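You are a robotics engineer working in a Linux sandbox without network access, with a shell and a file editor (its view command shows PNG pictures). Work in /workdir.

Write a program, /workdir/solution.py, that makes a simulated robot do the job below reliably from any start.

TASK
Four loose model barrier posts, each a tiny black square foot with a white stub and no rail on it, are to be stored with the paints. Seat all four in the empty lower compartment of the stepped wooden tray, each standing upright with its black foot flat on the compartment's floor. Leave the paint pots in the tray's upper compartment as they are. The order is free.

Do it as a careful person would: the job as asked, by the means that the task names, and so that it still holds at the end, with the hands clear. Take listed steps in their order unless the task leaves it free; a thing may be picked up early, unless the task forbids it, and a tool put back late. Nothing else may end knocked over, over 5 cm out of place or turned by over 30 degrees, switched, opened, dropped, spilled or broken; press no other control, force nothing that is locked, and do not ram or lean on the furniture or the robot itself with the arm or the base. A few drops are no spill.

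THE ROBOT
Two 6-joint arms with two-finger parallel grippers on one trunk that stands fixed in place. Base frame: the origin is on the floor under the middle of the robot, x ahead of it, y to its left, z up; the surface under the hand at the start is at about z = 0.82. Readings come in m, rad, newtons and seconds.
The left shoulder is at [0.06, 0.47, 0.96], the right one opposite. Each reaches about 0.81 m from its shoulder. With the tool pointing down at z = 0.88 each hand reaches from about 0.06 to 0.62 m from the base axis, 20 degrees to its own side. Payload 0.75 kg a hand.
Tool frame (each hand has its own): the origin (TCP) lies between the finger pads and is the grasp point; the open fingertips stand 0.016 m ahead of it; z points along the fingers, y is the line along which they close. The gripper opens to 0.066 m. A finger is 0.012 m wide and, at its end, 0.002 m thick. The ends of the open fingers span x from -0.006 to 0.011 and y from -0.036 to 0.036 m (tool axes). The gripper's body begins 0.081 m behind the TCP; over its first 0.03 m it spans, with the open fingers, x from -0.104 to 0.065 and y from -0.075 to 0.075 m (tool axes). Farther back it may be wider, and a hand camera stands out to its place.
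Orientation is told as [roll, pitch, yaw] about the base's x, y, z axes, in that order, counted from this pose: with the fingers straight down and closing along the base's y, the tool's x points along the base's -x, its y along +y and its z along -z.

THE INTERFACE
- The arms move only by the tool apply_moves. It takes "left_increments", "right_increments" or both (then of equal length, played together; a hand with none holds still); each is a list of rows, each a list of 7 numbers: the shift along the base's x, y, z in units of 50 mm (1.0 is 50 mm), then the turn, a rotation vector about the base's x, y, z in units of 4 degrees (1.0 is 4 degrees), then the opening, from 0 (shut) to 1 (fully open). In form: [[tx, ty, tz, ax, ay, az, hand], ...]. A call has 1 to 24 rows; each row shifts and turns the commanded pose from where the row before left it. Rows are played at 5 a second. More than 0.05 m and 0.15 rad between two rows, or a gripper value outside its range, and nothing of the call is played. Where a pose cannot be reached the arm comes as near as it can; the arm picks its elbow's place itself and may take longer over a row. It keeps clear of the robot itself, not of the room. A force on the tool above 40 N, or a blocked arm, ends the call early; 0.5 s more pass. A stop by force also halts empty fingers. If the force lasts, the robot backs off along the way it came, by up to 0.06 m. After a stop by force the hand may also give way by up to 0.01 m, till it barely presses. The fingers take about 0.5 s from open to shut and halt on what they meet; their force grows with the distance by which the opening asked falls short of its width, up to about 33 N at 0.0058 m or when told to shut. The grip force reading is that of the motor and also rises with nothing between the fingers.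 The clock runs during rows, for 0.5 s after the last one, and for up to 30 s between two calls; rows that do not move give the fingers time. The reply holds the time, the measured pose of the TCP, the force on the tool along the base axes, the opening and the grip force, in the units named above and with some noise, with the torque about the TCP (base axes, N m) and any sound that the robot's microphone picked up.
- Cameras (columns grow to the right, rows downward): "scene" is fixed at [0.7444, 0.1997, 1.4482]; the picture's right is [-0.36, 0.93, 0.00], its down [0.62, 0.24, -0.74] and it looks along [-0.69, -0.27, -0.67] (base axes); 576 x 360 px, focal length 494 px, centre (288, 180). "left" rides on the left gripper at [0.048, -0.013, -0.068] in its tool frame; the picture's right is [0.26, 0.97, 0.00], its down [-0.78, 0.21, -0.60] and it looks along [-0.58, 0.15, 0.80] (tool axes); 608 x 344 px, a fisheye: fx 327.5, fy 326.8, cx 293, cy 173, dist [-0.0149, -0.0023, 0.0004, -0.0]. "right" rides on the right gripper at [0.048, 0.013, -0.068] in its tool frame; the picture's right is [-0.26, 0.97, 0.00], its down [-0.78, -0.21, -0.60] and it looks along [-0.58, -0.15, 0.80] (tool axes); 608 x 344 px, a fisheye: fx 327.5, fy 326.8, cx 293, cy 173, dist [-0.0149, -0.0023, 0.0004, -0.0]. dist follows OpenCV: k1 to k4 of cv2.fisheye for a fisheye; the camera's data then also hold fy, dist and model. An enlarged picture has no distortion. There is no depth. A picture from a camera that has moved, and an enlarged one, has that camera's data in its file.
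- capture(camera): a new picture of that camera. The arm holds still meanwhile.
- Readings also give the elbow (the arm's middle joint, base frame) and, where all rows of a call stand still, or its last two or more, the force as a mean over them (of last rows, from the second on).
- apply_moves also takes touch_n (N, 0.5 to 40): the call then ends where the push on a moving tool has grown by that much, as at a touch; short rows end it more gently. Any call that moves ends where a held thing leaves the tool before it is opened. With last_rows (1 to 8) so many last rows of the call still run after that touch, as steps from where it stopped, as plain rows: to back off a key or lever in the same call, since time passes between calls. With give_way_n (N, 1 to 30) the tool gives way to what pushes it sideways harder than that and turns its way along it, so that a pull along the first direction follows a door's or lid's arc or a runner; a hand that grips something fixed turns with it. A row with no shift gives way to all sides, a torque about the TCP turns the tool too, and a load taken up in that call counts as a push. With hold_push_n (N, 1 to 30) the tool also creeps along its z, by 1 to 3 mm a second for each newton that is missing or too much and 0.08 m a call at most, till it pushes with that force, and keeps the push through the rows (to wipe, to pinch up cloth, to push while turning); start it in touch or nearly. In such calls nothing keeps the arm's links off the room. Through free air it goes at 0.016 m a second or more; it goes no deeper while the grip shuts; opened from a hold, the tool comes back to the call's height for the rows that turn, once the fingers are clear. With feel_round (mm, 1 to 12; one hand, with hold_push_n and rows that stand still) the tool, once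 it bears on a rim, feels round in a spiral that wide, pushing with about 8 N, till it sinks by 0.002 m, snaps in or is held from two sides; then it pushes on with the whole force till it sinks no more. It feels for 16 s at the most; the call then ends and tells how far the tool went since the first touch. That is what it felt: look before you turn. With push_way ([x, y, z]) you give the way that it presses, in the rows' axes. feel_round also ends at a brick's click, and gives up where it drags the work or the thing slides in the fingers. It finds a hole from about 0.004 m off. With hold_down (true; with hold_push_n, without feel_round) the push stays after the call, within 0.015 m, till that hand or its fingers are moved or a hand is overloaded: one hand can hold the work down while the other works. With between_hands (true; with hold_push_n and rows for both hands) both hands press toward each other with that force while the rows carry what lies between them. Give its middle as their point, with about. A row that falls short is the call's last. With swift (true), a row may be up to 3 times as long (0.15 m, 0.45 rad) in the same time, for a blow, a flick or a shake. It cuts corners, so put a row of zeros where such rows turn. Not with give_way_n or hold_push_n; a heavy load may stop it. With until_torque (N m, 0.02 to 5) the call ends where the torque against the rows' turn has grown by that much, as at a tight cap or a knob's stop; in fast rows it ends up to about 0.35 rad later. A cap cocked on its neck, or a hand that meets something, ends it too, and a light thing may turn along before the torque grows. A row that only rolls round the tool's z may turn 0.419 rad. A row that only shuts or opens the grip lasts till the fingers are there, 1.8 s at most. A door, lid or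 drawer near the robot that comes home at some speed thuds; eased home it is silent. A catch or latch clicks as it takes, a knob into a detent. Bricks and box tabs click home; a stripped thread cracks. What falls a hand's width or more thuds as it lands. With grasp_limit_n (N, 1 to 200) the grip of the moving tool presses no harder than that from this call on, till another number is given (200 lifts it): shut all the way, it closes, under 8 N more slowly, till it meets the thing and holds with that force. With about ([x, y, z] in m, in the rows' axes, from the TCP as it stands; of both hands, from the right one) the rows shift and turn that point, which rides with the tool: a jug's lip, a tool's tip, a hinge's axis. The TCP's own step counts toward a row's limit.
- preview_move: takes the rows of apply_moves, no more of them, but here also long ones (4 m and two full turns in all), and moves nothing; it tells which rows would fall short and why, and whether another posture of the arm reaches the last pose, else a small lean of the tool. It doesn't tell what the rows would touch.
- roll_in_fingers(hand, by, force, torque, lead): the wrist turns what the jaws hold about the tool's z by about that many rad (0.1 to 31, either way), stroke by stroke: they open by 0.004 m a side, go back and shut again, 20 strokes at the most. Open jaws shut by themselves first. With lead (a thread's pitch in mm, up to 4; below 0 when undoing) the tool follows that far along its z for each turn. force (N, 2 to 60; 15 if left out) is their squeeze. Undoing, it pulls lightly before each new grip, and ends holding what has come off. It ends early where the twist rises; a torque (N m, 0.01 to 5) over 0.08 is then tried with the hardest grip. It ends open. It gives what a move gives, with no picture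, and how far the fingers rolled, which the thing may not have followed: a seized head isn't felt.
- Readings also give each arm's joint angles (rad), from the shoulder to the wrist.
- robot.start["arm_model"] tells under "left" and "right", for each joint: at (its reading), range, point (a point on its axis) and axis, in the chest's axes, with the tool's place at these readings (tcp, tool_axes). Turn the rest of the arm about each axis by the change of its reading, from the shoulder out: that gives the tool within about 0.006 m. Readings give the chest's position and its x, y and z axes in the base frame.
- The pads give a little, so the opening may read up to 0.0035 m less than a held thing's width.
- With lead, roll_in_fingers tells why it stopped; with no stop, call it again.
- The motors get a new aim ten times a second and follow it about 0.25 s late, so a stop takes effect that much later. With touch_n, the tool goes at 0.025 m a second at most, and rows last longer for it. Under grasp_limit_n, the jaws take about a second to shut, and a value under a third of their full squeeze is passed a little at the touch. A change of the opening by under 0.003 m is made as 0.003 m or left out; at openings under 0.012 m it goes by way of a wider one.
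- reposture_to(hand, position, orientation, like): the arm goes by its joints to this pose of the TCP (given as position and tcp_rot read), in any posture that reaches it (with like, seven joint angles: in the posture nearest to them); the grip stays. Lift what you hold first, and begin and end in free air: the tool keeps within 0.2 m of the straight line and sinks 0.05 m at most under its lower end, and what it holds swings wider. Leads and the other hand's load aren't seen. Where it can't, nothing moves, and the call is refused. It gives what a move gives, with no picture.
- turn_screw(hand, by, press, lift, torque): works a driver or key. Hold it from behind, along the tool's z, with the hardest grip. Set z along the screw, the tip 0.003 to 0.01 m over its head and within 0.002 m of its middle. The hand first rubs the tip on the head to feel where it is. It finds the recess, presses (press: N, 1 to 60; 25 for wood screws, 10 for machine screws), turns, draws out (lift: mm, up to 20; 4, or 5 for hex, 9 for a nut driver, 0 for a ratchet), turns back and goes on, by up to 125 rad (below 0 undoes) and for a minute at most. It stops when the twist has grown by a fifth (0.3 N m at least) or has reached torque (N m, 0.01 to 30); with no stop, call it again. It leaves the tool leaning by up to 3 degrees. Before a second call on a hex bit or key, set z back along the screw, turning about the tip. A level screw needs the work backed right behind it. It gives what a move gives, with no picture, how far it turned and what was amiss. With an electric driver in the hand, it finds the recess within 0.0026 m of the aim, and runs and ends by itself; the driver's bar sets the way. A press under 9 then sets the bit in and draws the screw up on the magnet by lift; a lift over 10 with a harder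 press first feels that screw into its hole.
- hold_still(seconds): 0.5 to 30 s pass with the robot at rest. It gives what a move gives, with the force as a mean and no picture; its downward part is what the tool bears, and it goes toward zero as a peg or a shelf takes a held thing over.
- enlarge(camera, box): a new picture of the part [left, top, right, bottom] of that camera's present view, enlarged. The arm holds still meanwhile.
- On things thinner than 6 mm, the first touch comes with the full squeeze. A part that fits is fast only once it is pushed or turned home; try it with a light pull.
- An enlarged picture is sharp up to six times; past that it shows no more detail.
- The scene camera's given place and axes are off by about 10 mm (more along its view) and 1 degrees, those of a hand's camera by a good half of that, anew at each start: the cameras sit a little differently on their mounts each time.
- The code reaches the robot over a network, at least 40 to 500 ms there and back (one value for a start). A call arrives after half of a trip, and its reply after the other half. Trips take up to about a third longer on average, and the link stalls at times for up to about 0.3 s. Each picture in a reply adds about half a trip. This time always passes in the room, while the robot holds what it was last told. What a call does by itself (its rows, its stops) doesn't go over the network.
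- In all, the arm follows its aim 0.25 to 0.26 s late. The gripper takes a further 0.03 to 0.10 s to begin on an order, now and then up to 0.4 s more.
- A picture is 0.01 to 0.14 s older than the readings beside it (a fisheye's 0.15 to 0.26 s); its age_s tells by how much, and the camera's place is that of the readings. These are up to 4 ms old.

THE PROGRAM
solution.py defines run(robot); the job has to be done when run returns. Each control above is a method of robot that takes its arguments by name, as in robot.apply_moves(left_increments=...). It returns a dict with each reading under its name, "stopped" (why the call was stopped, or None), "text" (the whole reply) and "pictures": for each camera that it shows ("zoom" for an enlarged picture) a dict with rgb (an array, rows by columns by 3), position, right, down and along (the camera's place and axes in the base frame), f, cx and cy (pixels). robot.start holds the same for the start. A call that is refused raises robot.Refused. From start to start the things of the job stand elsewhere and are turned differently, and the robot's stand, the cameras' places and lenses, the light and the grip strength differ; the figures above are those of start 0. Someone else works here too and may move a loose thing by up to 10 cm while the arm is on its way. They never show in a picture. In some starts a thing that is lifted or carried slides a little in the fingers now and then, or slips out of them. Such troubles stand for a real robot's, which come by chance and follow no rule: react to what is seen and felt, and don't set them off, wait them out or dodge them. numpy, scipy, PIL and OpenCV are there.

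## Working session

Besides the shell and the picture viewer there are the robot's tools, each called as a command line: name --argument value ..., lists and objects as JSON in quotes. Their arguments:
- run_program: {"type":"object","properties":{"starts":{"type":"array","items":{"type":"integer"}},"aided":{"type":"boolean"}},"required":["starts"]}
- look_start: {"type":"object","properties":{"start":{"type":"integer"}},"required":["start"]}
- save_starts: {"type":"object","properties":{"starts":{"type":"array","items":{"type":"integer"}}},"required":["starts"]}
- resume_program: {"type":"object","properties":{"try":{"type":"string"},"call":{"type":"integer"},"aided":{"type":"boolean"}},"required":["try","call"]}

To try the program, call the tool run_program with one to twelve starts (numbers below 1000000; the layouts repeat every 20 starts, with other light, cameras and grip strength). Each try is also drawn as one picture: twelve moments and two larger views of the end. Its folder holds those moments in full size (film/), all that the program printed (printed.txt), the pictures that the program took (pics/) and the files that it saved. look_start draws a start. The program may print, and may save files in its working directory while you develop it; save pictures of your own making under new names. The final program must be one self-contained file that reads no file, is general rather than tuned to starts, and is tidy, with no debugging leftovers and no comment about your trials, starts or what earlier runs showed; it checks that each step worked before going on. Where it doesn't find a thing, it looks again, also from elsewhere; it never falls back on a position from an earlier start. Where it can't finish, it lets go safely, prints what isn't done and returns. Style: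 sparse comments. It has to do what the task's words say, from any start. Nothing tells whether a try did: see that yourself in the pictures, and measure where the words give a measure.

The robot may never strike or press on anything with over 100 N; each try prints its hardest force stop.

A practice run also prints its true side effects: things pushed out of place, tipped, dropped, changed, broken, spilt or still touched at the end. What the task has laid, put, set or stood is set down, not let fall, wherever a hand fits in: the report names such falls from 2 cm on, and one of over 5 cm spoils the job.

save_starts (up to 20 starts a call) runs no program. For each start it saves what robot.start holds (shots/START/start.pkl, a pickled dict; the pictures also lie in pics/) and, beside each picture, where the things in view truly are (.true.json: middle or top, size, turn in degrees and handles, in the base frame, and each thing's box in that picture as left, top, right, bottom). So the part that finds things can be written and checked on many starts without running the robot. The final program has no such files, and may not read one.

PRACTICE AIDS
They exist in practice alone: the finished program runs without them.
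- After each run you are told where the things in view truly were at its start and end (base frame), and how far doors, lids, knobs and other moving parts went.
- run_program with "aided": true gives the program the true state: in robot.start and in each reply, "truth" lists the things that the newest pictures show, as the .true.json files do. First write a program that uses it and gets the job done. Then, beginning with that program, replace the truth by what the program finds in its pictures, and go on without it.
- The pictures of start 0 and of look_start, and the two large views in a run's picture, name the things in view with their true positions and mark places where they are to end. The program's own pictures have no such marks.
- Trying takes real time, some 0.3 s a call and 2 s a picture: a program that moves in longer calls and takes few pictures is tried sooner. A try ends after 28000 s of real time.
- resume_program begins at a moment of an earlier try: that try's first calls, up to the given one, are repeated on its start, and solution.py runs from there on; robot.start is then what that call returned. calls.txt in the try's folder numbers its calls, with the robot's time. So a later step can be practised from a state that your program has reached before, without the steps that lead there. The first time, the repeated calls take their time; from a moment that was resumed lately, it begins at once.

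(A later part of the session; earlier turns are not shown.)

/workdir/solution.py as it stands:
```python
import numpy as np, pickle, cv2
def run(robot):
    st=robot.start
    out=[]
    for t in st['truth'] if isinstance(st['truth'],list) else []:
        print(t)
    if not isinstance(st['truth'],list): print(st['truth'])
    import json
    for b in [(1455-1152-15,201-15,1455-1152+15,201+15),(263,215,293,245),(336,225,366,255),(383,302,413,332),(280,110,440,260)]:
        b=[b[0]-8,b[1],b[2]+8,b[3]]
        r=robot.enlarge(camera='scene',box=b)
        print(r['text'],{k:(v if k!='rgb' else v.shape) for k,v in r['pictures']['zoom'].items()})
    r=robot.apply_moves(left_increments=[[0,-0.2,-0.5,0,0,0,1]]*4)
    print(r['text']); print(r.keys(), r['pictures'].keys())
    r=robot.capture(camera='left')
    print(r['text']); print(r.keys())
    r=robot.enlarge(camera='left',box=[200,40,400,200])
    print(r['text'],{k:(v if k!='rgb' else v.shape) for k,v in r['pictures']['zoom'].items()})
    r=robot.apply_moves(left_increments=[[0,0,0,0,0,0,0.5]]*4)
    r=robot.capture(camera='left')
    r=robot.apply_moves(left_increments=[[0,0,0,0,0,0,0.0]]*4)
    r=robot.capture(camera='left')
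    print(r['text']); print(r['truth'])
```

run_program --starts '[2]' --aided true

```text
start 2: the program ran to its end; ended at 8 s after 12 calls; force stops 0; side effects: none; picture: runs/003_start2/film.png
truly, at the start (base frame, m): barrier post middle [0.219, 0.03, 0.829], turned 163.0 degrees; paint rack front row top [0.374, 0.0, 0.824], turned -90.0 degrees; barrier post middle [0.3, 0.054, 0.829], turned 39.0 degrees; barrier post middle [0.306, -0.078, 0.829], turned -23.0 degrees; barrier post middle [0.256, -0.236, 0.829], turned 59.0 degrees; dusty sand pot lid middle [0.428, -0.104, 0.908], turned -102.0 degrees; dusty sand paint pot middle [0.427, -0.104, 0.885], turned -102.0 degrees; slate blue pot lid middle [0.428, -0.052, 0.908], turned -79.0 degrees; yellow ochre pot lid middle [0.428, 0.104, 0.908], turned -100.0 degrees; red oxide pot lid middle [0.428, 0.052, 0.908], turned -93.0 degrees; slate blue paint pot middle [0.427, -0.052, 0.885], turned -79.0 degrees; yellow ochre paint pot middle [0.427, 0.104, 0.885], turned -100.0 degrees; moss green pot lid middle [0.428, 0.0, 0.908], turned -86.0 degrees; red oxide paint pot middle [0.427, 0.052, 0.885], turned -93.0 degrees; moss green paint pot middle [0.427, 0.0, 0.885], turned -86.0 degrees; paint rack middle [0.4, 0.0, 0.852], turned -90.0 degrees
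truly, at the end (base frame, m): barrier post middle [0.219, 0.03, 0.829], turned 163.0 degrees; paint rack front row top [0.374, 0.0, 0.824], turned -90.0 degrees; barrier post middle [0.3, 0.054, 0.829], turned 39.0 degrees; barrier post middle [0.306, -0.078, 0.829], turned -23.0 degrees; barrier post middle [0.256, -0.236, 0.829], turned 59.0 degrees; red oxide pot lid middle [0.428, 0.052, 0.908], turned -93.0 degrees; yellow ochre pot lid middle [0.428, 0.104, 0.908], turned -100.0 degrees; moss green pot lid middle [0.428, 0.0, 0.908], turned -86.0 degrees; red oxide paint pot middle [0.427, 0.052, 0.885], turned -93.0 degrees; yellow ochre paint pot middle [0.427, 0.104, 0.885], turned -100.0 degrees; dusty sand pot lid middle [0.428, -0.104, 0.908], turned -102.0 degrees; moss green paint pot middle [0.427, 0.0, 0.885], turned -86.0 degrees; slate blue pot lid middle [0.428, -0.052, 0.908], turned -79.0 degrees; dusty sand paint pot middle [0.427, -0.104, 0.885], turned -102.0 degrees; paint rack middle [0.4, 0.0, 0.852], turned -90.0 degrees; slate blue paint pot middle [0.427, -0.052, 0.885], turned -79.0 degrees
 0.9667, -0.0015]), 'down': array([0.7764, 0.2064, 0.5956]), 'along': array([ 0.5761,  0.1513, -0.8033]), 'f': 903.0, 'cx': 281.0, 'cy': 468.4, 'age_s': 0.18, 'rgb': (608, 608, 3)}
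taken
[{'name': 'barrier post', 'centre': [0.219, 0.03, 0.829], 'size': [0.02, 0.02, 0.019], 'yaw': 163.0, 'tilt': 0, 'foot_top_z': [0.82, 0.839]}, {'name': 'paint rack front row', 'top': [0.374, 0.0, 0.824], 'size': [0.26, 0.048], 'yaw': -90.0}, {'name': 'barrier post', 'centre': [0.3, 0.054, 0.829], 'size': [0.02, 0.02, 0.019], 'yaw': 39.0, 'tilt': 0, 'foot_top_z': [0.82, 0.839]}, {'name': 'barrier post', 'centre': [0.306, -0.078, 0.829], 'size': [0.02, 0.02, 0.019], 'yaw': -23.0, 'tilt': 0, 'foot_top_z': [0.82, 0.839]}, {'name': 'barrier post', 'centre': [0.256, -0.236, 0.829], 'size': [0.02, 0.02, 0.019], 'yaw': 59.0, 'tilt': 0, 'foot_top_z': [0.82, 0.839]}, {'name': 'red oxide pot lid', 'centre': [0.428, 0.052, 0.908], 'size': [0.032, 0.032, 0.011], 'yaw': -93.0, 'tilt': 0, 'foot_top_z': [0.902, 0.913]}, {'name': 'yellow ochre pot lid', 'centre': [0.428, 0.104, 0.908], 'size': [0.032, 0.032, 0.011], 'yaw': -100.0, 'tilt': 0, 'foot_top_z': [0.902, 0.913]}, {'name': 'moss green pot lid', 'centre': [0.428, 0.0, 0.908], 'size': [0.032, 0.032, 0.011], 'yaw': -86.0, 'tilt': 0, 'foot_top_z': [0.902, 0.913]}, {'name': 'red oxide paint pot', 'centre': [0.427, 0.052, 0.885], 'size': [0.034, 0.034, 0.05], 'yaw': -93.0, 'tilt': 0, 'foot_top_z': [0.86, 0.91]}, {'name': 'yellow ochre paint pot', 'centre': [0.427, 0.104, 0.885], 'size': [0.034, 0.034, 0.05], 'yaw': -100.0, 'tilt': 0, 'foot_top_z': [0.86, 0.91]}, {'name': 'dusty sand pot lid', 'centre': [0.428, -0.104, 0.908], 'size': [0.032, 0.032, 0.011], 'yaw': -102.0, 'tilt': 0, 'foot_top_z': [0.902, 0.913]}, {'name': 'moss green paint pot', 'centre': [0.427, 0.0, 0.885], 'size': [0.034, 0.034, 0.05], 'yaw': -86.0, 'tilt': 0, 'foot_top_z': [0.86, 0.91]}, {'name': 'slate blue pot lid', 'centre': [0.428, -0.052, 0.908], 'size': [0.032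, 0.032, 0.011], 'yaw': -79.0, 'tilt': 0, 'foot_top_z': [0.902, 0.913]}, {'name': 'dusty sand paint pot', 'centre': [0.427, -0.104, 0.885], 'size': [0.034, 0.034, 0.05], 'yaw': -102.0, 'tilt': 0, 'foot_top_z': [0.86, 0.91]}, {'name': 'paint rack', 'centre': [0.4, 0.0, 0.852], 'size': [0.278, 0.11, 0.065], 'yaw': -90.0, 'tilt': 0, 'foot_top_z': [0.82, 0.885]}, {'name': 'slate blue paint pot', 'centre': [0.427, -0.052, 0.885], 'size': [0.034, 0.034, 0.05], 'yaw': -79.0, 'tilt': 0, 'foot_top_z': [0.86, 0.91]}]
```

```bash
cd /workdir; cut -c1-400 runs/003_start2/printed.txt | tail -60; ls runs/003_start2 runs/003_start2/pics; cat runs/003_start2/calls.txt
```

```text
{'name': 'barrier post', 'centre': [0.219, 0.03, 0.829], 'size': [0.02, 0.02, 0.019], 'yaw': 163.0, 'tilt': 0, 'foot_top_z': [0.82, 0.839]}
{'name': 'paint rack front row', 'top': [0.374, 0.0, 0.824], 'size': [0.26, 0.048], 'yaw': -90.0}
{'name': 'barrier post', 'centre': [0.3, 0.054, 0.829], 'size': [0.02, 0.02, 0.019], 'yaw': 39.0, 'tilt': 0, 'foot_top_z': [0.82, 0.839]}
{'name': 'barrier post', 'centre': [0.306, -0.078, 0.829], 'size': [0.02, 0.02, 0.019], 'yaw': -23.0, 'tilt': 0, 'foot_top_z': [0.82, 0.839]}
{'name': 'barrier post', 'centre': [0.256, -0.236, 0.829], 'size': [0.02, 0.02, 0.019], 'yaw': 59.0, 'tilt': 0, 'foot_top_z': [0.82, 0.839]}
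{'name': 'dusty sand pot lid', 'centre': [0.428, -0.104, 0.908], 'size': [0.032, 0.032, 0.011], 'yaw': -102.0, 'tilt': 0, 'foot_top_z': [0.902, 0.913]}
{'name': 'dusty sand paint pot', 'centre': [0.427, -0.104, 0.885], 'size': [0.034, 0.034, 0.05], 'yaw': -102.0, 'tilt': 0, 'foot_top_z': [0.86, 0.91]}
{'name': 'slate blue pot lid', 'centre': [0.428, -0.052, 0.908], 'size': [0.032, 0.032, 0.011], 'yaw': -79.0, 'tilt': 0, 'foot_top_z': [0.902, 0.913]}
{'name': 'yellow ochre pot lid', 'centre': [0.428, 0.104, 0.908], 'size': [0.032, 0.032, 0.011], 'yaw': -100.0, 'tilt': 0, 'foot_top_z': [0.902, 0.913]}
{'name': 'red oxide pot lid', 'centre': [0.428, 0.052, 0.908], 'size': [0.032, 0.032, 0.011], 'yaw': -93.0, 'tilt': 0, 'foot_top_z': [0.902, 0.913]}
{'name': 'slate blue paint pot', 'centre': [0.427, -0.052, 0.885], 'size': [0.034, 0.034, 0.05], 'yaw': -79.0, 'tilt': 0, 'foot_top_z': [0.86, 0.91]}
{'name': 'yellow ochre paint pot', 'centre': [0.427, 0.104, 0.885], 'size': [0.034, 0.034, 0.05], 'yaw': -100.0, 'tilt': 0, 'foot_top_z': [0.86, 0.91]}
{'name': 'moss green pot lid', 'centre': [0.428, 0.0, 0.908], 'size': [0.032, 0.032, 0.011], 'yaw': -86.0, 'tilt': 0, 'foot_top_z': [0.902, 0.913]}
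{'name': 'red oxide paint pot', 'centre': [0.427, 0.052, 0.885], 'size': [0.034, 0.034, 0.05], 'yaw': -93.0, 'tilt': 0, 'foot_top_z': [0.86, 0.91]}
{'name': 'moss green paint pot', 'centre': [0.427, 0.0, 0.885], 'size': [0.034, 0.034, 0.05], 'yaw': -86.0, 'tilt': 0, 'foot_top_z': [0.86, 0.91]}
{'name': 'paint rack', 'centre': [0.4, 0.0, 0.852], 'size': [0.278, 0.11, 0.065], 'yaw': -90.0, 'tilt': 0, 'foot_top_z': [0.82, 0.885]}
12.00 times; it has an f, cx and cy of its own {'position': array([-0.1265, -0.4102,  1.5799]), 'right': array([ 0.7622, -0.6474,  0.    ]), 'down': array([-0.4745, -0.5586, -0.6803]), 'along': array([ 0.4404,  0.5185, -0.7329]), 'f': 5883.2, 'cx': 108.0, 'cy': -72.0, 'age_s': 0.016, 'rgb': (360, 576, 3)}
12.00 times; it has an f, cx and cy of its own {'position': array([-0.1265, -0.4102,  1.5799]), 'right': array([ 0.7622, -0.6474,  0.    ]), 'down': array([-0.4745, -0.5586, -0.6803]), 'along': array([ 0.4404,  0.5185, -0.7329]), 'f': 5883.2, 'cx': 408.0, 'cy': -420.0, 'age_s': 0.042, 'rgb': (360, 576, 3)}
12.00 times; it has an f, cx and cy of its own {'position': array([-0.1265, -0.4102,  1.5799]), 'right': array([ 0.7622, -0.6474,  0.    ]), 'down': array([-0.4745, -0.5586, -0.6803]), 'along': array([ 0.4404,  0.5185, -0.7329]), 'f': 5883.2, 'cx': -468.0, 'cy': -540.0, 'age_s': 0.025, 'rgb': (360, 576, 3)}
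12.00 times; it has an f, cx and cy of its own {'position': array([-0.1265, -0.4102,  1.5799]), 'right': array([ 0.7622, -0.6474,  0.    ]), 'down': array([-0.4745, -0.5586, -0.6803]), 'along': array([ 0.4404,  0.5185, -0.7329]), 'f': 5883.2, 'cx': -1032.0, 'cy': -1464.0, 'age_s': 0.017, 'rgb': (360, 576, 3)}
2.40 times; it has an f, cx and cy of its own {'position': array([-0.1265, -0.4102,  1.5799]), 'right': array([ 0.7622, -0.6474,  0.    ]), 'down': array([-0.4745, -0.5586, -0.6803]), 'along': array([ 0.4404,  0.5185, -0.7329]), 'f': 1176.6, 'cx': 115.2, 'cy': 168.0, 'age_s': 0.043, 'rgb': (360, 576, 3)}
t: 3.2
left_position: [0.2688, 0.0681, 1.0109]
left_tcp_rot: [-0.002, 0.0, -0.002]
left_wrist_force: [2.3, -1.9, 6.3]
left_torque: [0.25, 0.05, -0.04]
left_finger_gap: 0.0661
left_gripper_force: 0.1
left_joint angles: [1.091, 0.328, 0.0, 1.29, 0.002, 1.524, 1.089]
left_elbow: [0.1308, 0.3339, 1.2249]
right_position: [0.3524, -0.2261, 1.0574]
right_tcp_rot: [-0.007, 0.009, 0.0]
right_wrist_force: [-2.8, -1.7, -2.6]
right_torque: [0.03, -0.27, -0.03]
right_finger_gap: 0.0661
right_gripper_force: 0.0
right_joint angles: [0.695, 0.08, 0.0, 1.482, 0.0, 1.592, 0.695]
right_elbow: [0.124, -0.417, 1.2541]
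left joints allow a turn about the tool's z of: [4.014, -1.92]
chest position: [0.0001, 0.0002, 0.9601]
chest axes: [[1.0, 0.0, 0.0], [0.0, 1.0, 0.0], [0.0, 0.0, 1.0]]
dict_keys(['stopped', 'text', 't', 'left_position', 'left_tcp_rot', 'left_wrist_force', 'left_torque', 'left_finger_gap', 'left_gripper_force', 'left_joint angles', 'left_elbow', 'right_position', 'right_tcp_rot', 'right_wrist_force', 'right_torque', 'right_finger_gap', 'right_gripper_force', 'right_joint angles', 'right_elbow', "left joints allow a turn about the tool's z of", 'chest position', '
taken
dict_keys(['stopped', 'text', 'taken', 'truth', 'pictures'])
2.76 times; it has an f, cx and cy of its own {'position': array([0.2221, 0.056 , 1.0788]), 'right': array([-0.2558,  0.9667, -0.0015]), 'down': array([0.7764, 0.2064, 0.5956]), 'along': array([ 0.5761,  0.1513, -0.8033]), 'f': 903.0, 'cx': 281.0, 'cy': 468.4, 'age_s': 0.18, 'rgb': (608, 608, 3)}
taken
[{'name': 'barrier post', 'centre': [0.219, 0.03, 0.829], 'size': [0.02, 0.02, 0.019], 'yaw': 163.0, 'tilt': 0, 'foot_top_z': [0.82, 0.839]}, {'name': 'paint rack front row', 'top': [0.374, 0.0, 0.824], 'size': [0.26, 0.048], 'yaw': -90.0}, {'name': 'barrier post', 'centre': [0.3, 0.054, 0.829], 'size': [0.02, 0.02, 0.019], 'yaw': 39.0, 'tilt': 0, 'foot_top_z': [0.82, 0.839]}, {'name': 'barrier po
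runs/003_start2:
calls.txt
film
film.png
pics
printed.txt
solution.py

runs/003_start2/pics:
000_left.json
000_left.png
000_right.json
000_right.png
000_scene.json
000_scene.png
001_zoom.json
001_zoom.png
002_zoom.json
002_zoom.png
003_zoom.json
003_zoom.png
004_zoom.json
004_zoom.png
005_zoom.json
005_zoom.png
007_left.json
007_left.png
008_zoom.json
008_zoom.png
011_left.json
011_left.png
013_left.json
013_left.png
1 0.2 s enlarge
2 0.5 s enlarge
3 0.9 s enlarge
4 1.2 s enlarge
5 1.6 s enlarge
6 3.2 s apply_moves
7 3.5 s capture
8 3.8 s enlarge
9 5.7 s apply_moves
10 6.0 s capture
11 7.8 s apply_moves
12 8.0 s capture
```

```bash
cd /workdir; cat > mont.py <<'E'
import sys,cv2,numpy as np
out,cols=sys.argv[1],int(sys.argv[2]); fs=sys.argv[3:]
ims=[cv2.imread(f) for f in fs]
H=max(i.shape[0] for i in ims);W=max(i.shape[1] for i in ims)
rows=(len(ims)+cols-1)//cols
M=np.zeros((rows*H,cols*W,3),np.uint8)
for k,(i,f) in enumerate(zip(ims,fs)):
    i=i.copy();cv2.putText(i,f.split('/')[-1][:-4],(4,16),0,0.5,(0,255,255),1)
    M[k//cols*H:k//cols*H+i.shape[0],k%cols*W:k%cols*W+i.shape[1]]=i
cv2.imwrite(out,M)
E
cd runs/003_start2/pics; python3 /workdir/mont.py /tmp/a.png 3 00[1-5]_zoom.png 007_left.png 011_left.png 013_left.png 008_zoom.png
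```

```text
(no output)
```

View /tmp/a.png

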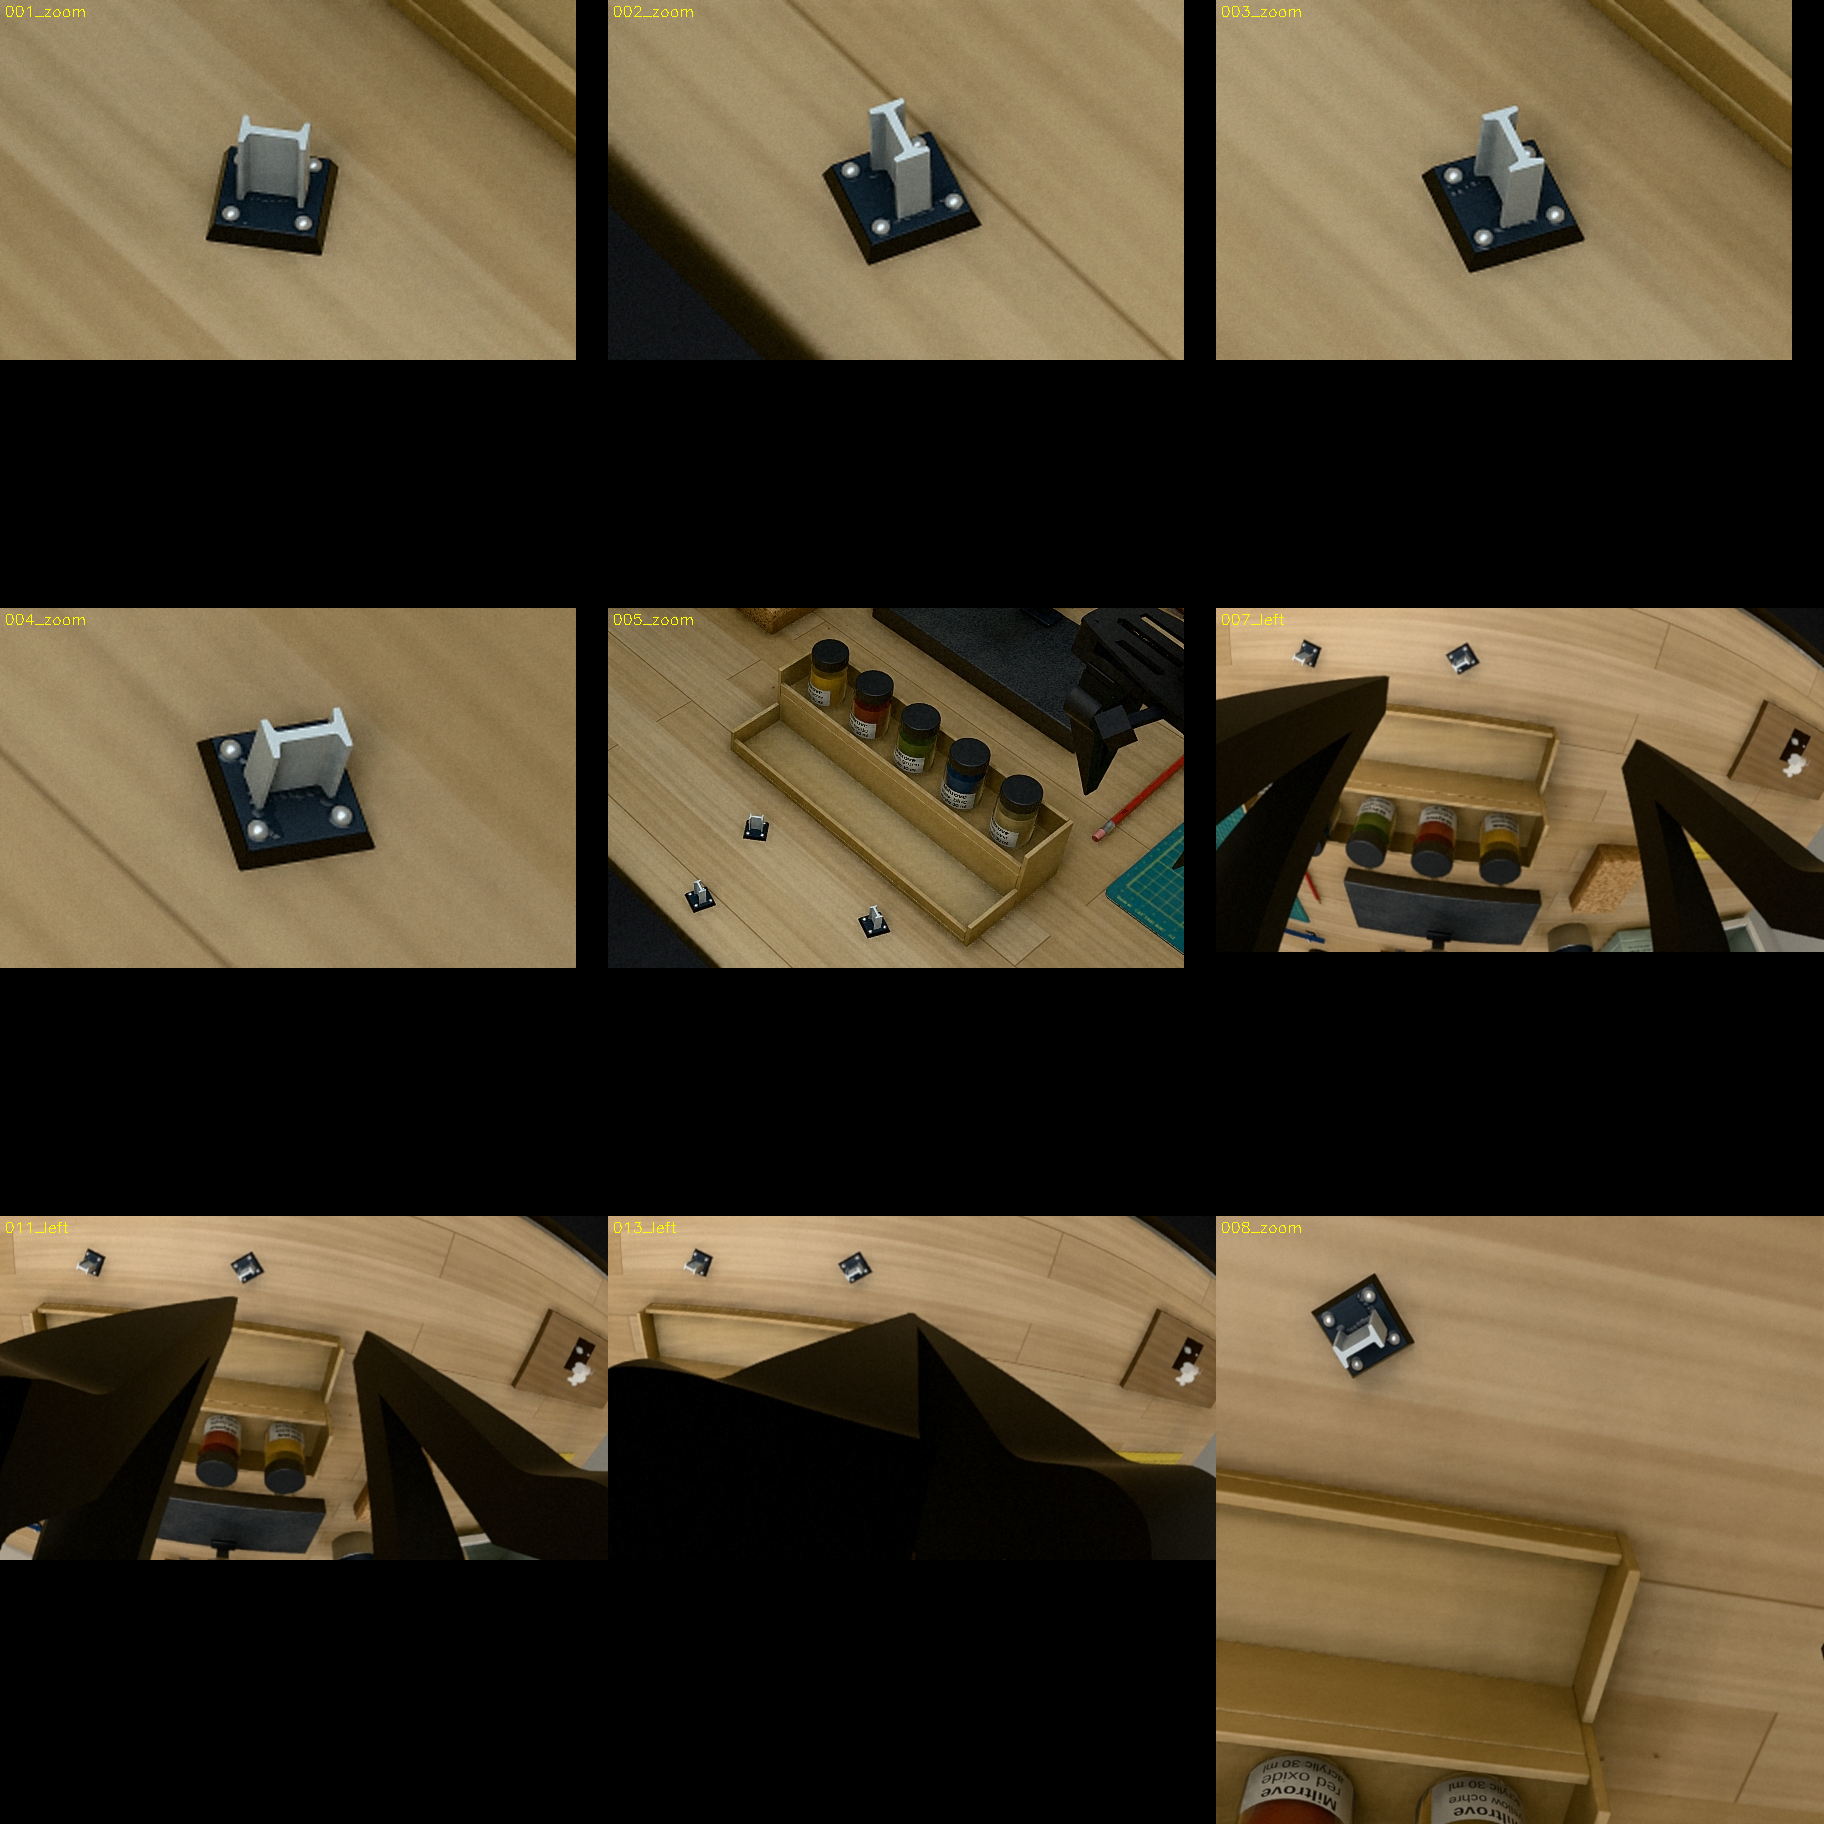

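```bash
cd /workdir; cat > xlib.py <<'E'
import numpy as np, pickle, cv2
from scipy.spatial.transform import Rotation as Ro
np.set_printoptions(precision=4,suppress=True,linewidth=200)
R0=np.diag([-1.,1,-1])
def rot(rpy): return Ro.from_euler('xyz',rpy).as_matrix()@R0
class X:
    def __init__(s,robot):
        s.r=robot; s.last=robot.start; s.log=[]
        s.cmd={h:[np.array(robot.start[h+'_position']),rot(robot.start[h+'_tcp_rot']),1.0] for h in('left','right')}
    def go(s,h,p=None,rpy=None,g=None,step=0.03,pad=0,**kw):
        p0,Ra,g0=s.cmd[h]
        p=p0 if p is None else np.array(p,float); Rb=Ra if rpy is None else rot(np.radians(rpy)); g=g0 if g is None else g
        rv=Ro.from_matrix(Rb@Ra.T).as_rotvec()
        n=int(max(1,np.ceil(np.linalg.norm(p-p0)/step),np.ceil(np.linalg.norm(rv)/0.12)))
        rows=[list((p-p0)/n/0.05)+list(np.degrees(rv)/n/4)+[g]]*n+[[0]*6+[g]]*pad
        while rows:
            r=s.r.apply_moves(**{h+'_increments':[[float(v) for v in q] for q in rows[:24]]},**kw); rows=rows[24:]
        s.cmd[h]=[p,Rb,g]; s.last=r
        print(h,'t',r['t'],'cmd',p,'err mm',(np.array(r[h+'_position'])-p)*1e3,'rot err',np.degrees(Ro.from_matrix(rot(r[h+'_tcp_rot'])@Rb.T).as_rotvec()).round(2),'F',r[h+'_wrist_force'],'gap',r[h+'_finger_gap'],r[h+'_gripper_force'],r['stopped'],list(r['pictures']))
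        return r
    def pic(s,cam,box=None,tag=''):
        r=s.r.capture(camera=cam) if box is None else s.r.enlarge(camera=cam,box=[int(v) for v in box])
        p=r['pictures'][cam if box is None else 'zoom']
        s.log.append(dict(tag=tag,cam=cam,box=box,pic=p,state={k:v for k,v in s.last.items() if k not in('pictures','text')},truth=r.get('truth')))
        return p
    def save(s): pickle.dump(s.log,open('log.pkl','wb'))
def project(p,P):
    P=np.asarray(P,float); c=(P-p['position'])@np.array([p['right'],p['down'],p['along']]).T
    if p.get('model')=='fisheye':
        r=np.hypot(c[...,0],c[...,1]); th=np.arctan2(r,c[...,2]); k=p['dist']
        td=th*(1+k[0]*th**2+k[1]*th**4+k[2]*th**6+k[3]*th**8); sc=td/np.maximum(r,1e-12)
        return np.stack([p['f']*sc*c[...,0]+p['cx'],p['fy']*sc*c[...,1]+p['cy']],-1)
    return np.stack([p['f']*c[...,0]/c[...,2]+p['cx'],p['f']*c[...,1]/c[...,2]+p['cy']],-1)
E
cat > e1.py <<'E'
def run(robot):
    x=X(robot)
    sc=robot.start['pictures']['scene']
    x.go('right',[0.25,-0.3,1.1],[0,0,0])
    x.go('left',[0.34,0.1,1.0],[0,0,0])
    x.go('left'); x.go('left',pad=5)
    for d in [[0,0,-.002]]*4+[[0,0,.002]]*8+[[.002,0,0]]*4+[[-.002,0,0]]*6+[[0,.002,0]]*4+[[0,-.002,0]]*6:
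        x.go('left',x.cmd['left'][0]+d)
    x.go('left',[0.34,0.12,0.92],[0,0,0])
    for g in [1,0.6,0.4,0.2,0]:
        x.go('left',g=g,pad=2)
        x.pic('left',tag='g%.1f'%g)
        x.pic('left',[160,40,440,200] if g>0.5 else [240,50,360,150],tag='gz%.1f'%g)
        if g in(1,0.2):
            u=project(sc,np.array(x.last['left_position'])+[0,0,0.05]); x.pic('scene',[u[0]-96,u[1]-60,u[0]+96,u[1]+60],tag='side')
    x.go('left',[0.34,0.12,0.92],[0,0,90],g=0.5)
    u=project(sc,np.array(x.last['left_position'])+[0,0,0.05]); x.pic('scene',[u[0]-96,u[1]-60,u[0]+96,u[1]+60],tag='side')
    x.go('left',[0.34,0.12,1.0],[0,0,0],g=1)
    x.go('left',[0.3,0.3,1.1],[0,0,0],g=1)
    x.pic('scene',tag='clear')
    for P in [[0.42,-0.135,0.83],[0.48,-0.135,0.86],[0.42,0.135,0.83],[0.48,0.135,0.87]]:
        u=project(sc,P); x.pic('scene',[u[0]-48,u[1]-30,u[0]+48,u[1]+30],tag='tray')
    for P in [(0.258, -0.015, 0.829), (0.343, -0.01, 0.829), (0.286, 0.026, 0.829), (0.29, 0.224, 0.829)]:
        u=project(sc,P); x.pic('scene',[u[0]-24,u[1]-15,u[0]+24,u[1]+15],tag='post')
    x.save()
E
cat xlib.py e1.py > solution.py
```

```text
(no output)
```

run_program --starts '[8]'

```text
start 8: the program ran to its end; ended at 64 s after 67 calls; force stops 0; side effects: none; picture: runs/004_start8/film.png
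truly, at the start (base frame, m): barrier post middle [0.29, 0.224, 0.829], turned 137.0 degrees; paint rack front row top [0.424, 0.0, 0.824], turned -90.0 degrees; barrier post middle [0.343, -0.01, 0.829], turned 108.0 degrees; barrier post middle [0.286, 0.026, 0.829], turned 178.0 degrees; barrier post middle [0.258, -0.015, 0.829], turned 32.0 degrees; dusty sand pot lid middle [0.478, -0.104, 0.908], turned -102.0 degrees; slate blue pot lid middle [0.478, -0.052, 0.908], turned -79.0 degrees; dusty sand paint pot middle [0.477, -0.104, 0.885], turned -102.0 degrees; moss green pot lid middle [0.478, 0.0, 0.908], turned -86.0 degrees; slate blue paint pot middle [0.477, -0.052, 0.885], turned -79.0 degrees; yellow ochre pot lid middle [0.478, 0.104, 0.908], turned -100.0 degrees; moss green paint pot middle [0.477, 0.0, 0.885], turned -86.0 degrees; red oxide pot lid middle [0.478, 0.052, 0.908], turned -93.0 degrees; yellow ochre paint pot middle [0.477, 0.104, 0.885], turned -100.0 degrees; paint rack middle [0.45, 0.0, 0.852], turned -90.0 degrees; red oxide paint pot middle [0.477, 0.052, 0.885], turned -93.0 degrees
truly, at the end (base frame, m): barrier post middle [0.29, 0.224, 0.829], turned 137.0 degrees; paint rack front row top [0.424, 0.0, 0.824], turned -90.0 degrees; barrier post middle [0.343, -0.01, 0.829], turned 108.0 degrees; barrier post middle [0.286, 0.026, 0.829], turned 178.0 degrees; barrier post middle [0.258, -0.015, 0.829], turned 32.0 degrees; yellow ochre pot lid middle [0.478, 0.104, 0.908], turned -100.0 degrees; diorama base board middle [0.36, 0.48, 0.824], turned -90.0 degrees; yellow ochre paint pot middle [0.477, 0.104, 0.885], turned -100.0 degrees; red oxide pot lid middle [0.478, 0.052, 0.908], turned -93.0 degrees; dusty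 sand pot lid middle [0.478, -0.104, 0.908], turned -102.0 degrees; red oxide paint pot middle [0.477, 0.052, 0.885], turned -93.0 degrees; dusty sand paint pot middle [0.477, -0.104, 0.885], turned -102.0 degrees; sanding block middle [0.58, 0.26, 0.835], turned 0.0 degrees; slate blue pot lid middle [0.478, -0.052, 0.908], turned -79.0 degrees; moss green pot lid middle [0.478, 0.0, 0.908], turned -86.0 degrees; ruler middle [0.53, 0.48, 0.821], turned -90.0 degrees
 gap 0.0661 0.0 None []
left t 28.5 cmd [0.336 0.102 1.008] err mm [ 1.  -1.2 -8.6] rot err [ 0.92  0.63 -0.01] F [13.7, -17.8, 5.8] gap 0.0661 0.1 None []
left t 29.4 cmd [0.336 0.104 1.008] err mm [ -0.2  -1.8 -11.1] rot err [ 1.09  0.8  -0.01] F [14.6, -21.3, 5.5] gap 0.0661 0.0 None []
left t 30.5 cmd [0.336 0.106 1.008] err mm [  0.   -2.1 -11.2] rot err [ 1.09  0.8  -0.01] F [14.2, -19.3, 4.6] gap 0.0661 0.2 None []
left t 31.5 cmd [0.336 0.108 1.008] err mm [  0.2  -2.1 -10.9] rot err [ 1.09  0.69 -0.01] F [13.3, -18.9, 4.4] gap 0.0661 0.0 None []
left t 32.4 cmd [0.336 0.106 1.008] err mm [ -0.4   0.6 -10.8] rot err [ 1.09  0.8  -0.01] F [9.0, -12.0, 1.2] gap 0.0661 0.1 None []
left t 33.4 cmd [0.336 0.104 1.008] err mm [ -0.5   2.4 -10.6] rot err [ 1.09  0.69 -0.01] F [-0.7, 1.2, -6.8] gap 0.0661 0.1 None []
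left t 34.3 cmd [0.336 0.102 1.008] err mm [-0.2  2.3 -8.2] rot err [ 0.8   0.52 -0.  ] F [-5.9, 8.0, -9.0] gap 0.0661 0.1 None []
left t 35.3 cmd [0.336 0.1   1.008] err mm [-0.8  2.4 -5.8] rot err [ 0.52  0.29 -0.  ] F [-7.1, 10.9, -8.6] gap 0.0661 0.0 None []
left t 36.2 cmd [0.336 0.098 1.008] err mm [-0.7  2.6 -2.9] rot err [ 0.23  0.11 -0.  ] F [-8.7, 14.8, -9.0] gap 0.0661 0.0 None []
left t 37.1 cmd [0.336 0.096 1.008] err mm [-1.   2.7 -0.4] rot err [-0.11 -0.06 -0.  ] F [-11.6, 15.6, -8.0] gap 0.0661 0.0 None []
left t 38.7 cmd [0.34 0.12 0.92] err mm [-1.4  0.1  4. ] rot err [-0.29 -0.29 -0.  ] F [4.0, -7.0, 4.0] gap 0.0661 0.2 None []
left t 40.0 cmd [0.34 0.12 0.92] err mm [-1.6  0.5  3. ] rot err [-0.17 -0.17  0.11] F [4.4, -6.9, 5.8] gap 0.0661 0.1 None []
left t 42.8 cmd [0.34 0.12 0.92] err mm [-1.2  1.6  1.8] rot err [-0.17 -0.17  0.11] F [5.1, -7.5, 5.2] gap 0.0399 0.0 None []
left t 45.1 cmd [0.34 0.12 0.92] err mm [-1.6  1.8  1.3] rot err [-0.23 -0.11  0.11] F [3.6, -7.2, 3.6] gap 0.0258 0.0 None []
left t 47.3 cmd [0.34 0.12 0.92] err mm [-1.9  1.6  0.9] rot err [-0.23 -0.    0.23] F [4.2, -5.7, 3.5] gap 0.0129 0.0 None []
left t 50.0 cmd [0.34 0.12 0.92] err mm [-1.8  1.9  0.5] rot err [-0.23 -0.    0.11] F [0.4, -0.1, 0.8] gap 0.0 26.4 None []
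left t 54.3 cmd [0.34 0.12 0.92] err mm [-2.2  4.1  2.9] rot err [ 1.49 -0.4  -0.11] F [-10.7, 14.9, -3.8] gap 0.0331 0.0 None []
left t 58.3 cmd [0.34 0.12 1.  ] err mm [ -1.5   0.9 -15.3] rot err [1.32 0.98 0.22] F [-1.2, 1.2, -9.6] gap 0.0661 0.1 None []
left t 60.5 cmd [0.3 0.3 1.1] err mm [ 4.2 -3.4  0.4] rot err [-0.4   0.06  0.11] F [11.1, -9.1, 6.6] gap 0.0661 0.1 None []
```

```bash
cd /workdir; head -32 runs/004_start8/printed.txt | cut -c1-150; ls runs/004_start8 runs/004_start8/pics | tr '\n' ' '; cd runs/004_start8/pics; python3 /workdir/mont.py /tmp/a.png 3 $(ls *_zoom.png | head -9)
```

```text
right t 2.3 cmd [ 0.25 -0.3   1.1 ] err mm [2.2 3.8 4.8] rot err [ 0.4  -0.11 -0.11] F [8.4, 8.1, 6.9] gap 0.0661 0.1 None []
left t 3.6 cmd [0.34 0.1  1.  ] err mm [-1.9  4.   4.5] rot err [0.11 0.   0.  ] F [-7.3, 11.0, -1.3] gap 0.0661 0.1 None []
left t 4.6 cmd [0.34 0.1  1.  ] err mm [-2.   2.9  3.5] rot err [0.11 0.   0.  ] F [-7.6, 10.2, -0.9] gap 0.0661 0.0 None []
left t 6.5 cmd [0.34 0.1  1.  ] err mm [-1.9  2.6  3.5] rot err [0. 0. 0.] F [-5.6, 9.5, -1.0] gap 0.0661 0.0 None []
left t 7.5 cmd [0.34  0.1   0.998] err mm [-1.3  1.4  5.8] rot err [-0.29 -0.23 -0.  ] F [1.9, -1.9, 5.6] gap 0.0661 0.1 None []
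left t 8.4 cmd [0.34  0.1   0.996] err mm [-0.5  1.   6.8] rot err [-0.52 -0.4  -0.  ] F [3.2, -3.7, 7.0] gap 0.0661 0.1 None []
left t 9.4 cmd [0.34  0.1   0.994] err mm [-0.7  1.1  6.8] rot err [-0.4 -0.4 -0. ] F [4.3, -4.4, 7.9] gap 0.0661 0.0 None []
left t 10.4 cmd [0.34  0.1   0.992] err mm [-0.2  0.3  7.5] rot err [-0.52 -0.4  -0.12] F [1.9, -2.7, 7.7] gap 0.0661 0.1 None []
left t 11.3 cmd [0.34  0.1   0.994] err mm [-0.6  0.6  4.7] rot err [-0.4  -0.4  -0.12] F [-1.0, 2.3, 2.0] gap 0.0661 0.1 None []
left t 12.2 cmd [0.34  0.1   0.996] err mm [-0.9  1.   2.5] rot err [-0.29 -0.29 -0.12] F [-6.2, 7.6, -3.0] gap 0.0661 0.2 None []
left t 13.2 cmd [0.34  0.1   0.998] err mm [-1.4  1.8  1.3] rot err [-0.06 -0.11 -0.11] F [-12.2, 17.0, -7.7] gap 0.0661 0.0 None []
left t 14.2 cmd [0.34 0.1  1.  ] err mm [-1.5  1.8  0.4] rot err [ 0.    0.   -0.11] F [-11.0, 17.2, -7.7] gap 0.0661 0.1 None []
left t 15.2 cmd [0.34  0.1   1.002] err mm [-1.9  2.  -0.2] rot err [ 0.11  0.11 -0.11] F [-11.3, 15.2, -7.8] gap 0.0661 0.0 None []
left t 16.1 cmd [0.34  0.1   1.004] err mm [-1.7  2.1 -1.2] rot err [ 0.23  0.11 -0.11] F [-11.6, 14.3, -8.8] gap 0.0661 0.0 None []
left t 17.1 cmd [0.34  0.1   1.006] err mm [-1.8  2.  -1.8] rot err [ 0.23  0.11 -0.11] F [-10.9, 14.6, -8.7] gap 0.0661 0.0 None []
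left t 18.0 cmd [0.34  0.1   1.008] err mm [-1.8  1.8 -0.6] rot err [ 0.23  0.11 -0.11] F [-10.8, 14.6, -9.3] gap 0.0661 0.0 None []
left t 19.0 cmd [0.342 0.1   1.008] err mm [-2.9  1.2  1.6] rot err [-0.   -0.11 -0.11] F [-13.4, 16.5, -8.3] gap 0.0661 0.0 None []
left t 20.0 cmd [0.344 0.1   1.008] err mm [-3.1  1.8  2.3] rot err [-0.11 -0.11 -0.  ] F [-14.1, 17.1, -8.4] gap 0.0661 0.0 None []
left t 20.9 cmd [0.346 0.1   1.008] err mm [-2.4  1.9  1.9] rot err [-0.11 -0.23 -0.  ] F [-13.9, 16.8, -8.4] gap 0.0661 0.1 None []
left t 21.9 cmd [0.348 0.1   1.008] err mm [-2.8  1.4  2.1] rot err [-0.11 -0.23 -0.  ] F [-13.5, 17.3, -8.8] gap 0.0661 0.1 None []
left t 22.8 cmd [0.346 0.1   1.008] err mm [-0.7  1.3  2.2] rot err [-0.11 -0.23 -0.  ] F [-4.2, 5.1, -1.7] gap 0.0661 0.0 None []
left t 23.8 cmd [0.344 0.1   1.008] err mm [0.8 0.6 2. ] rot err [-0.11 -0.23 -0.  ] F [3.5, -4.2, 4.8] gap 0.0661 0.0 None []
left t 24.7 cmd [0.342 0.1   1.008] err mm [1.2 0.5 0.8] rot err [0. 0. 0.] F [7.6, -8.9, 5.9] gap 0.0661 0.2 None []
left t 25.7 cmd [0.34  0.1   1.008] err mm [ 0.5  0.2 -1.8] rot err [ 0.4   0.17 -0.  ] F [9.0, -11.2, 6.1] gap 0.0661 0.0 None []
left t 26.6 cmd [0.338 0.1   1.008] err mm [ 1.   0.2 -4. ] rot err [ 0.57  0.4  -0.  ] F [10.7, -13.7, 6.1] gap 0.0661 0.1 None []
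left t 27.6 cmd [0.336 0.1   1.008] err mm [ 2.   0.1 -6.4] rot err [ 0.57  0.4  -0.  ] F [12.8, -15.3, 5.9] gap 0.0661 0.0 None []
left t 28.5 cmd [0.336 0.102 1.008] err mm [ 1.  -1.2 -8.6] rot err [ 0.92  0.63 -0.01] F [13.7, -17.8, 5.8] gap 0.0661 0.1 None []
left t 29.4 cmd [0.336 0.104 1.008] err mm [ -0.2  -1.8 -11.1] rot err [ 1.09  0.8  -0.01] F [14.6, -21.3, 5.5] gap 0.0661 0.0 None []
left t 30.5 cmd [0.336 0.106 1.008] err mm [  0.   -2.1 -11.2] rot err [ 1.09  0.8  -0.01] F [14.2, -19.3, 4.6] gap 0.0661 0.2 None []
left t 31.5 cmd [0.336 0.108 1.008] err mm [  0.2  -2.1 -10.9] rot err [ 1.09  0.69 -0.01] F [13.3, -18.9, 4.4] gap 0.0661 0.0 None []
left t 32.4 cmd [0.336 0.106 1.008] err mm [ -0.4   0.6 -10.8] rot err [ 1.09  0.8  -0.01] F [9.0, -12.0, 1.2] gap 0.0661 0.1 None []
left t 33.4 cmd [0.336 0.104 1.008] err mm [ -0.5   2.4 -10.6] rot err [ 1.09  0.69 -0.01] F [-0.7, 1.2, -6.8] gap 0.0661 0.1 None []
runs/004_start8: calls.txt film film.png log.pkl pics printed.txt solution.py  runs/004_start8/pics: 000_left.json 000_left.png 000_right.json 000_right.png 000_scene.json 000_scene.png 045_left.json 045_left.png 046_zoom.json 046_zoom.png 048_zoom.json 048_zoom.png 050_left.json 050_left.png 051_zoom.json 051_zoom.png 053_left.json 053_left.png 054_zoom.json 054_zoom.png 057_left.json 057_left.png 058_zoom.json 058_zoom.png 059_zoom.json 059_zoom.png 061_left.json 061_left.png 062_zoom.json 062_zoom.png 065_zoom.json 065_zoom.png 069_scene.json 069_scene.png 070_zoom.json 070_zoom.png 071_zoom.json 071_zoom.png 072_zoom.json 072_zoom.png 073_zoom.json 073_zoom.png 074_zoom.json 074_zoom.png 075_zoom.json 075_zoom.png 076_zoom.json 076_zoom.png 077_zoom.json 077_zoom.png 
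```

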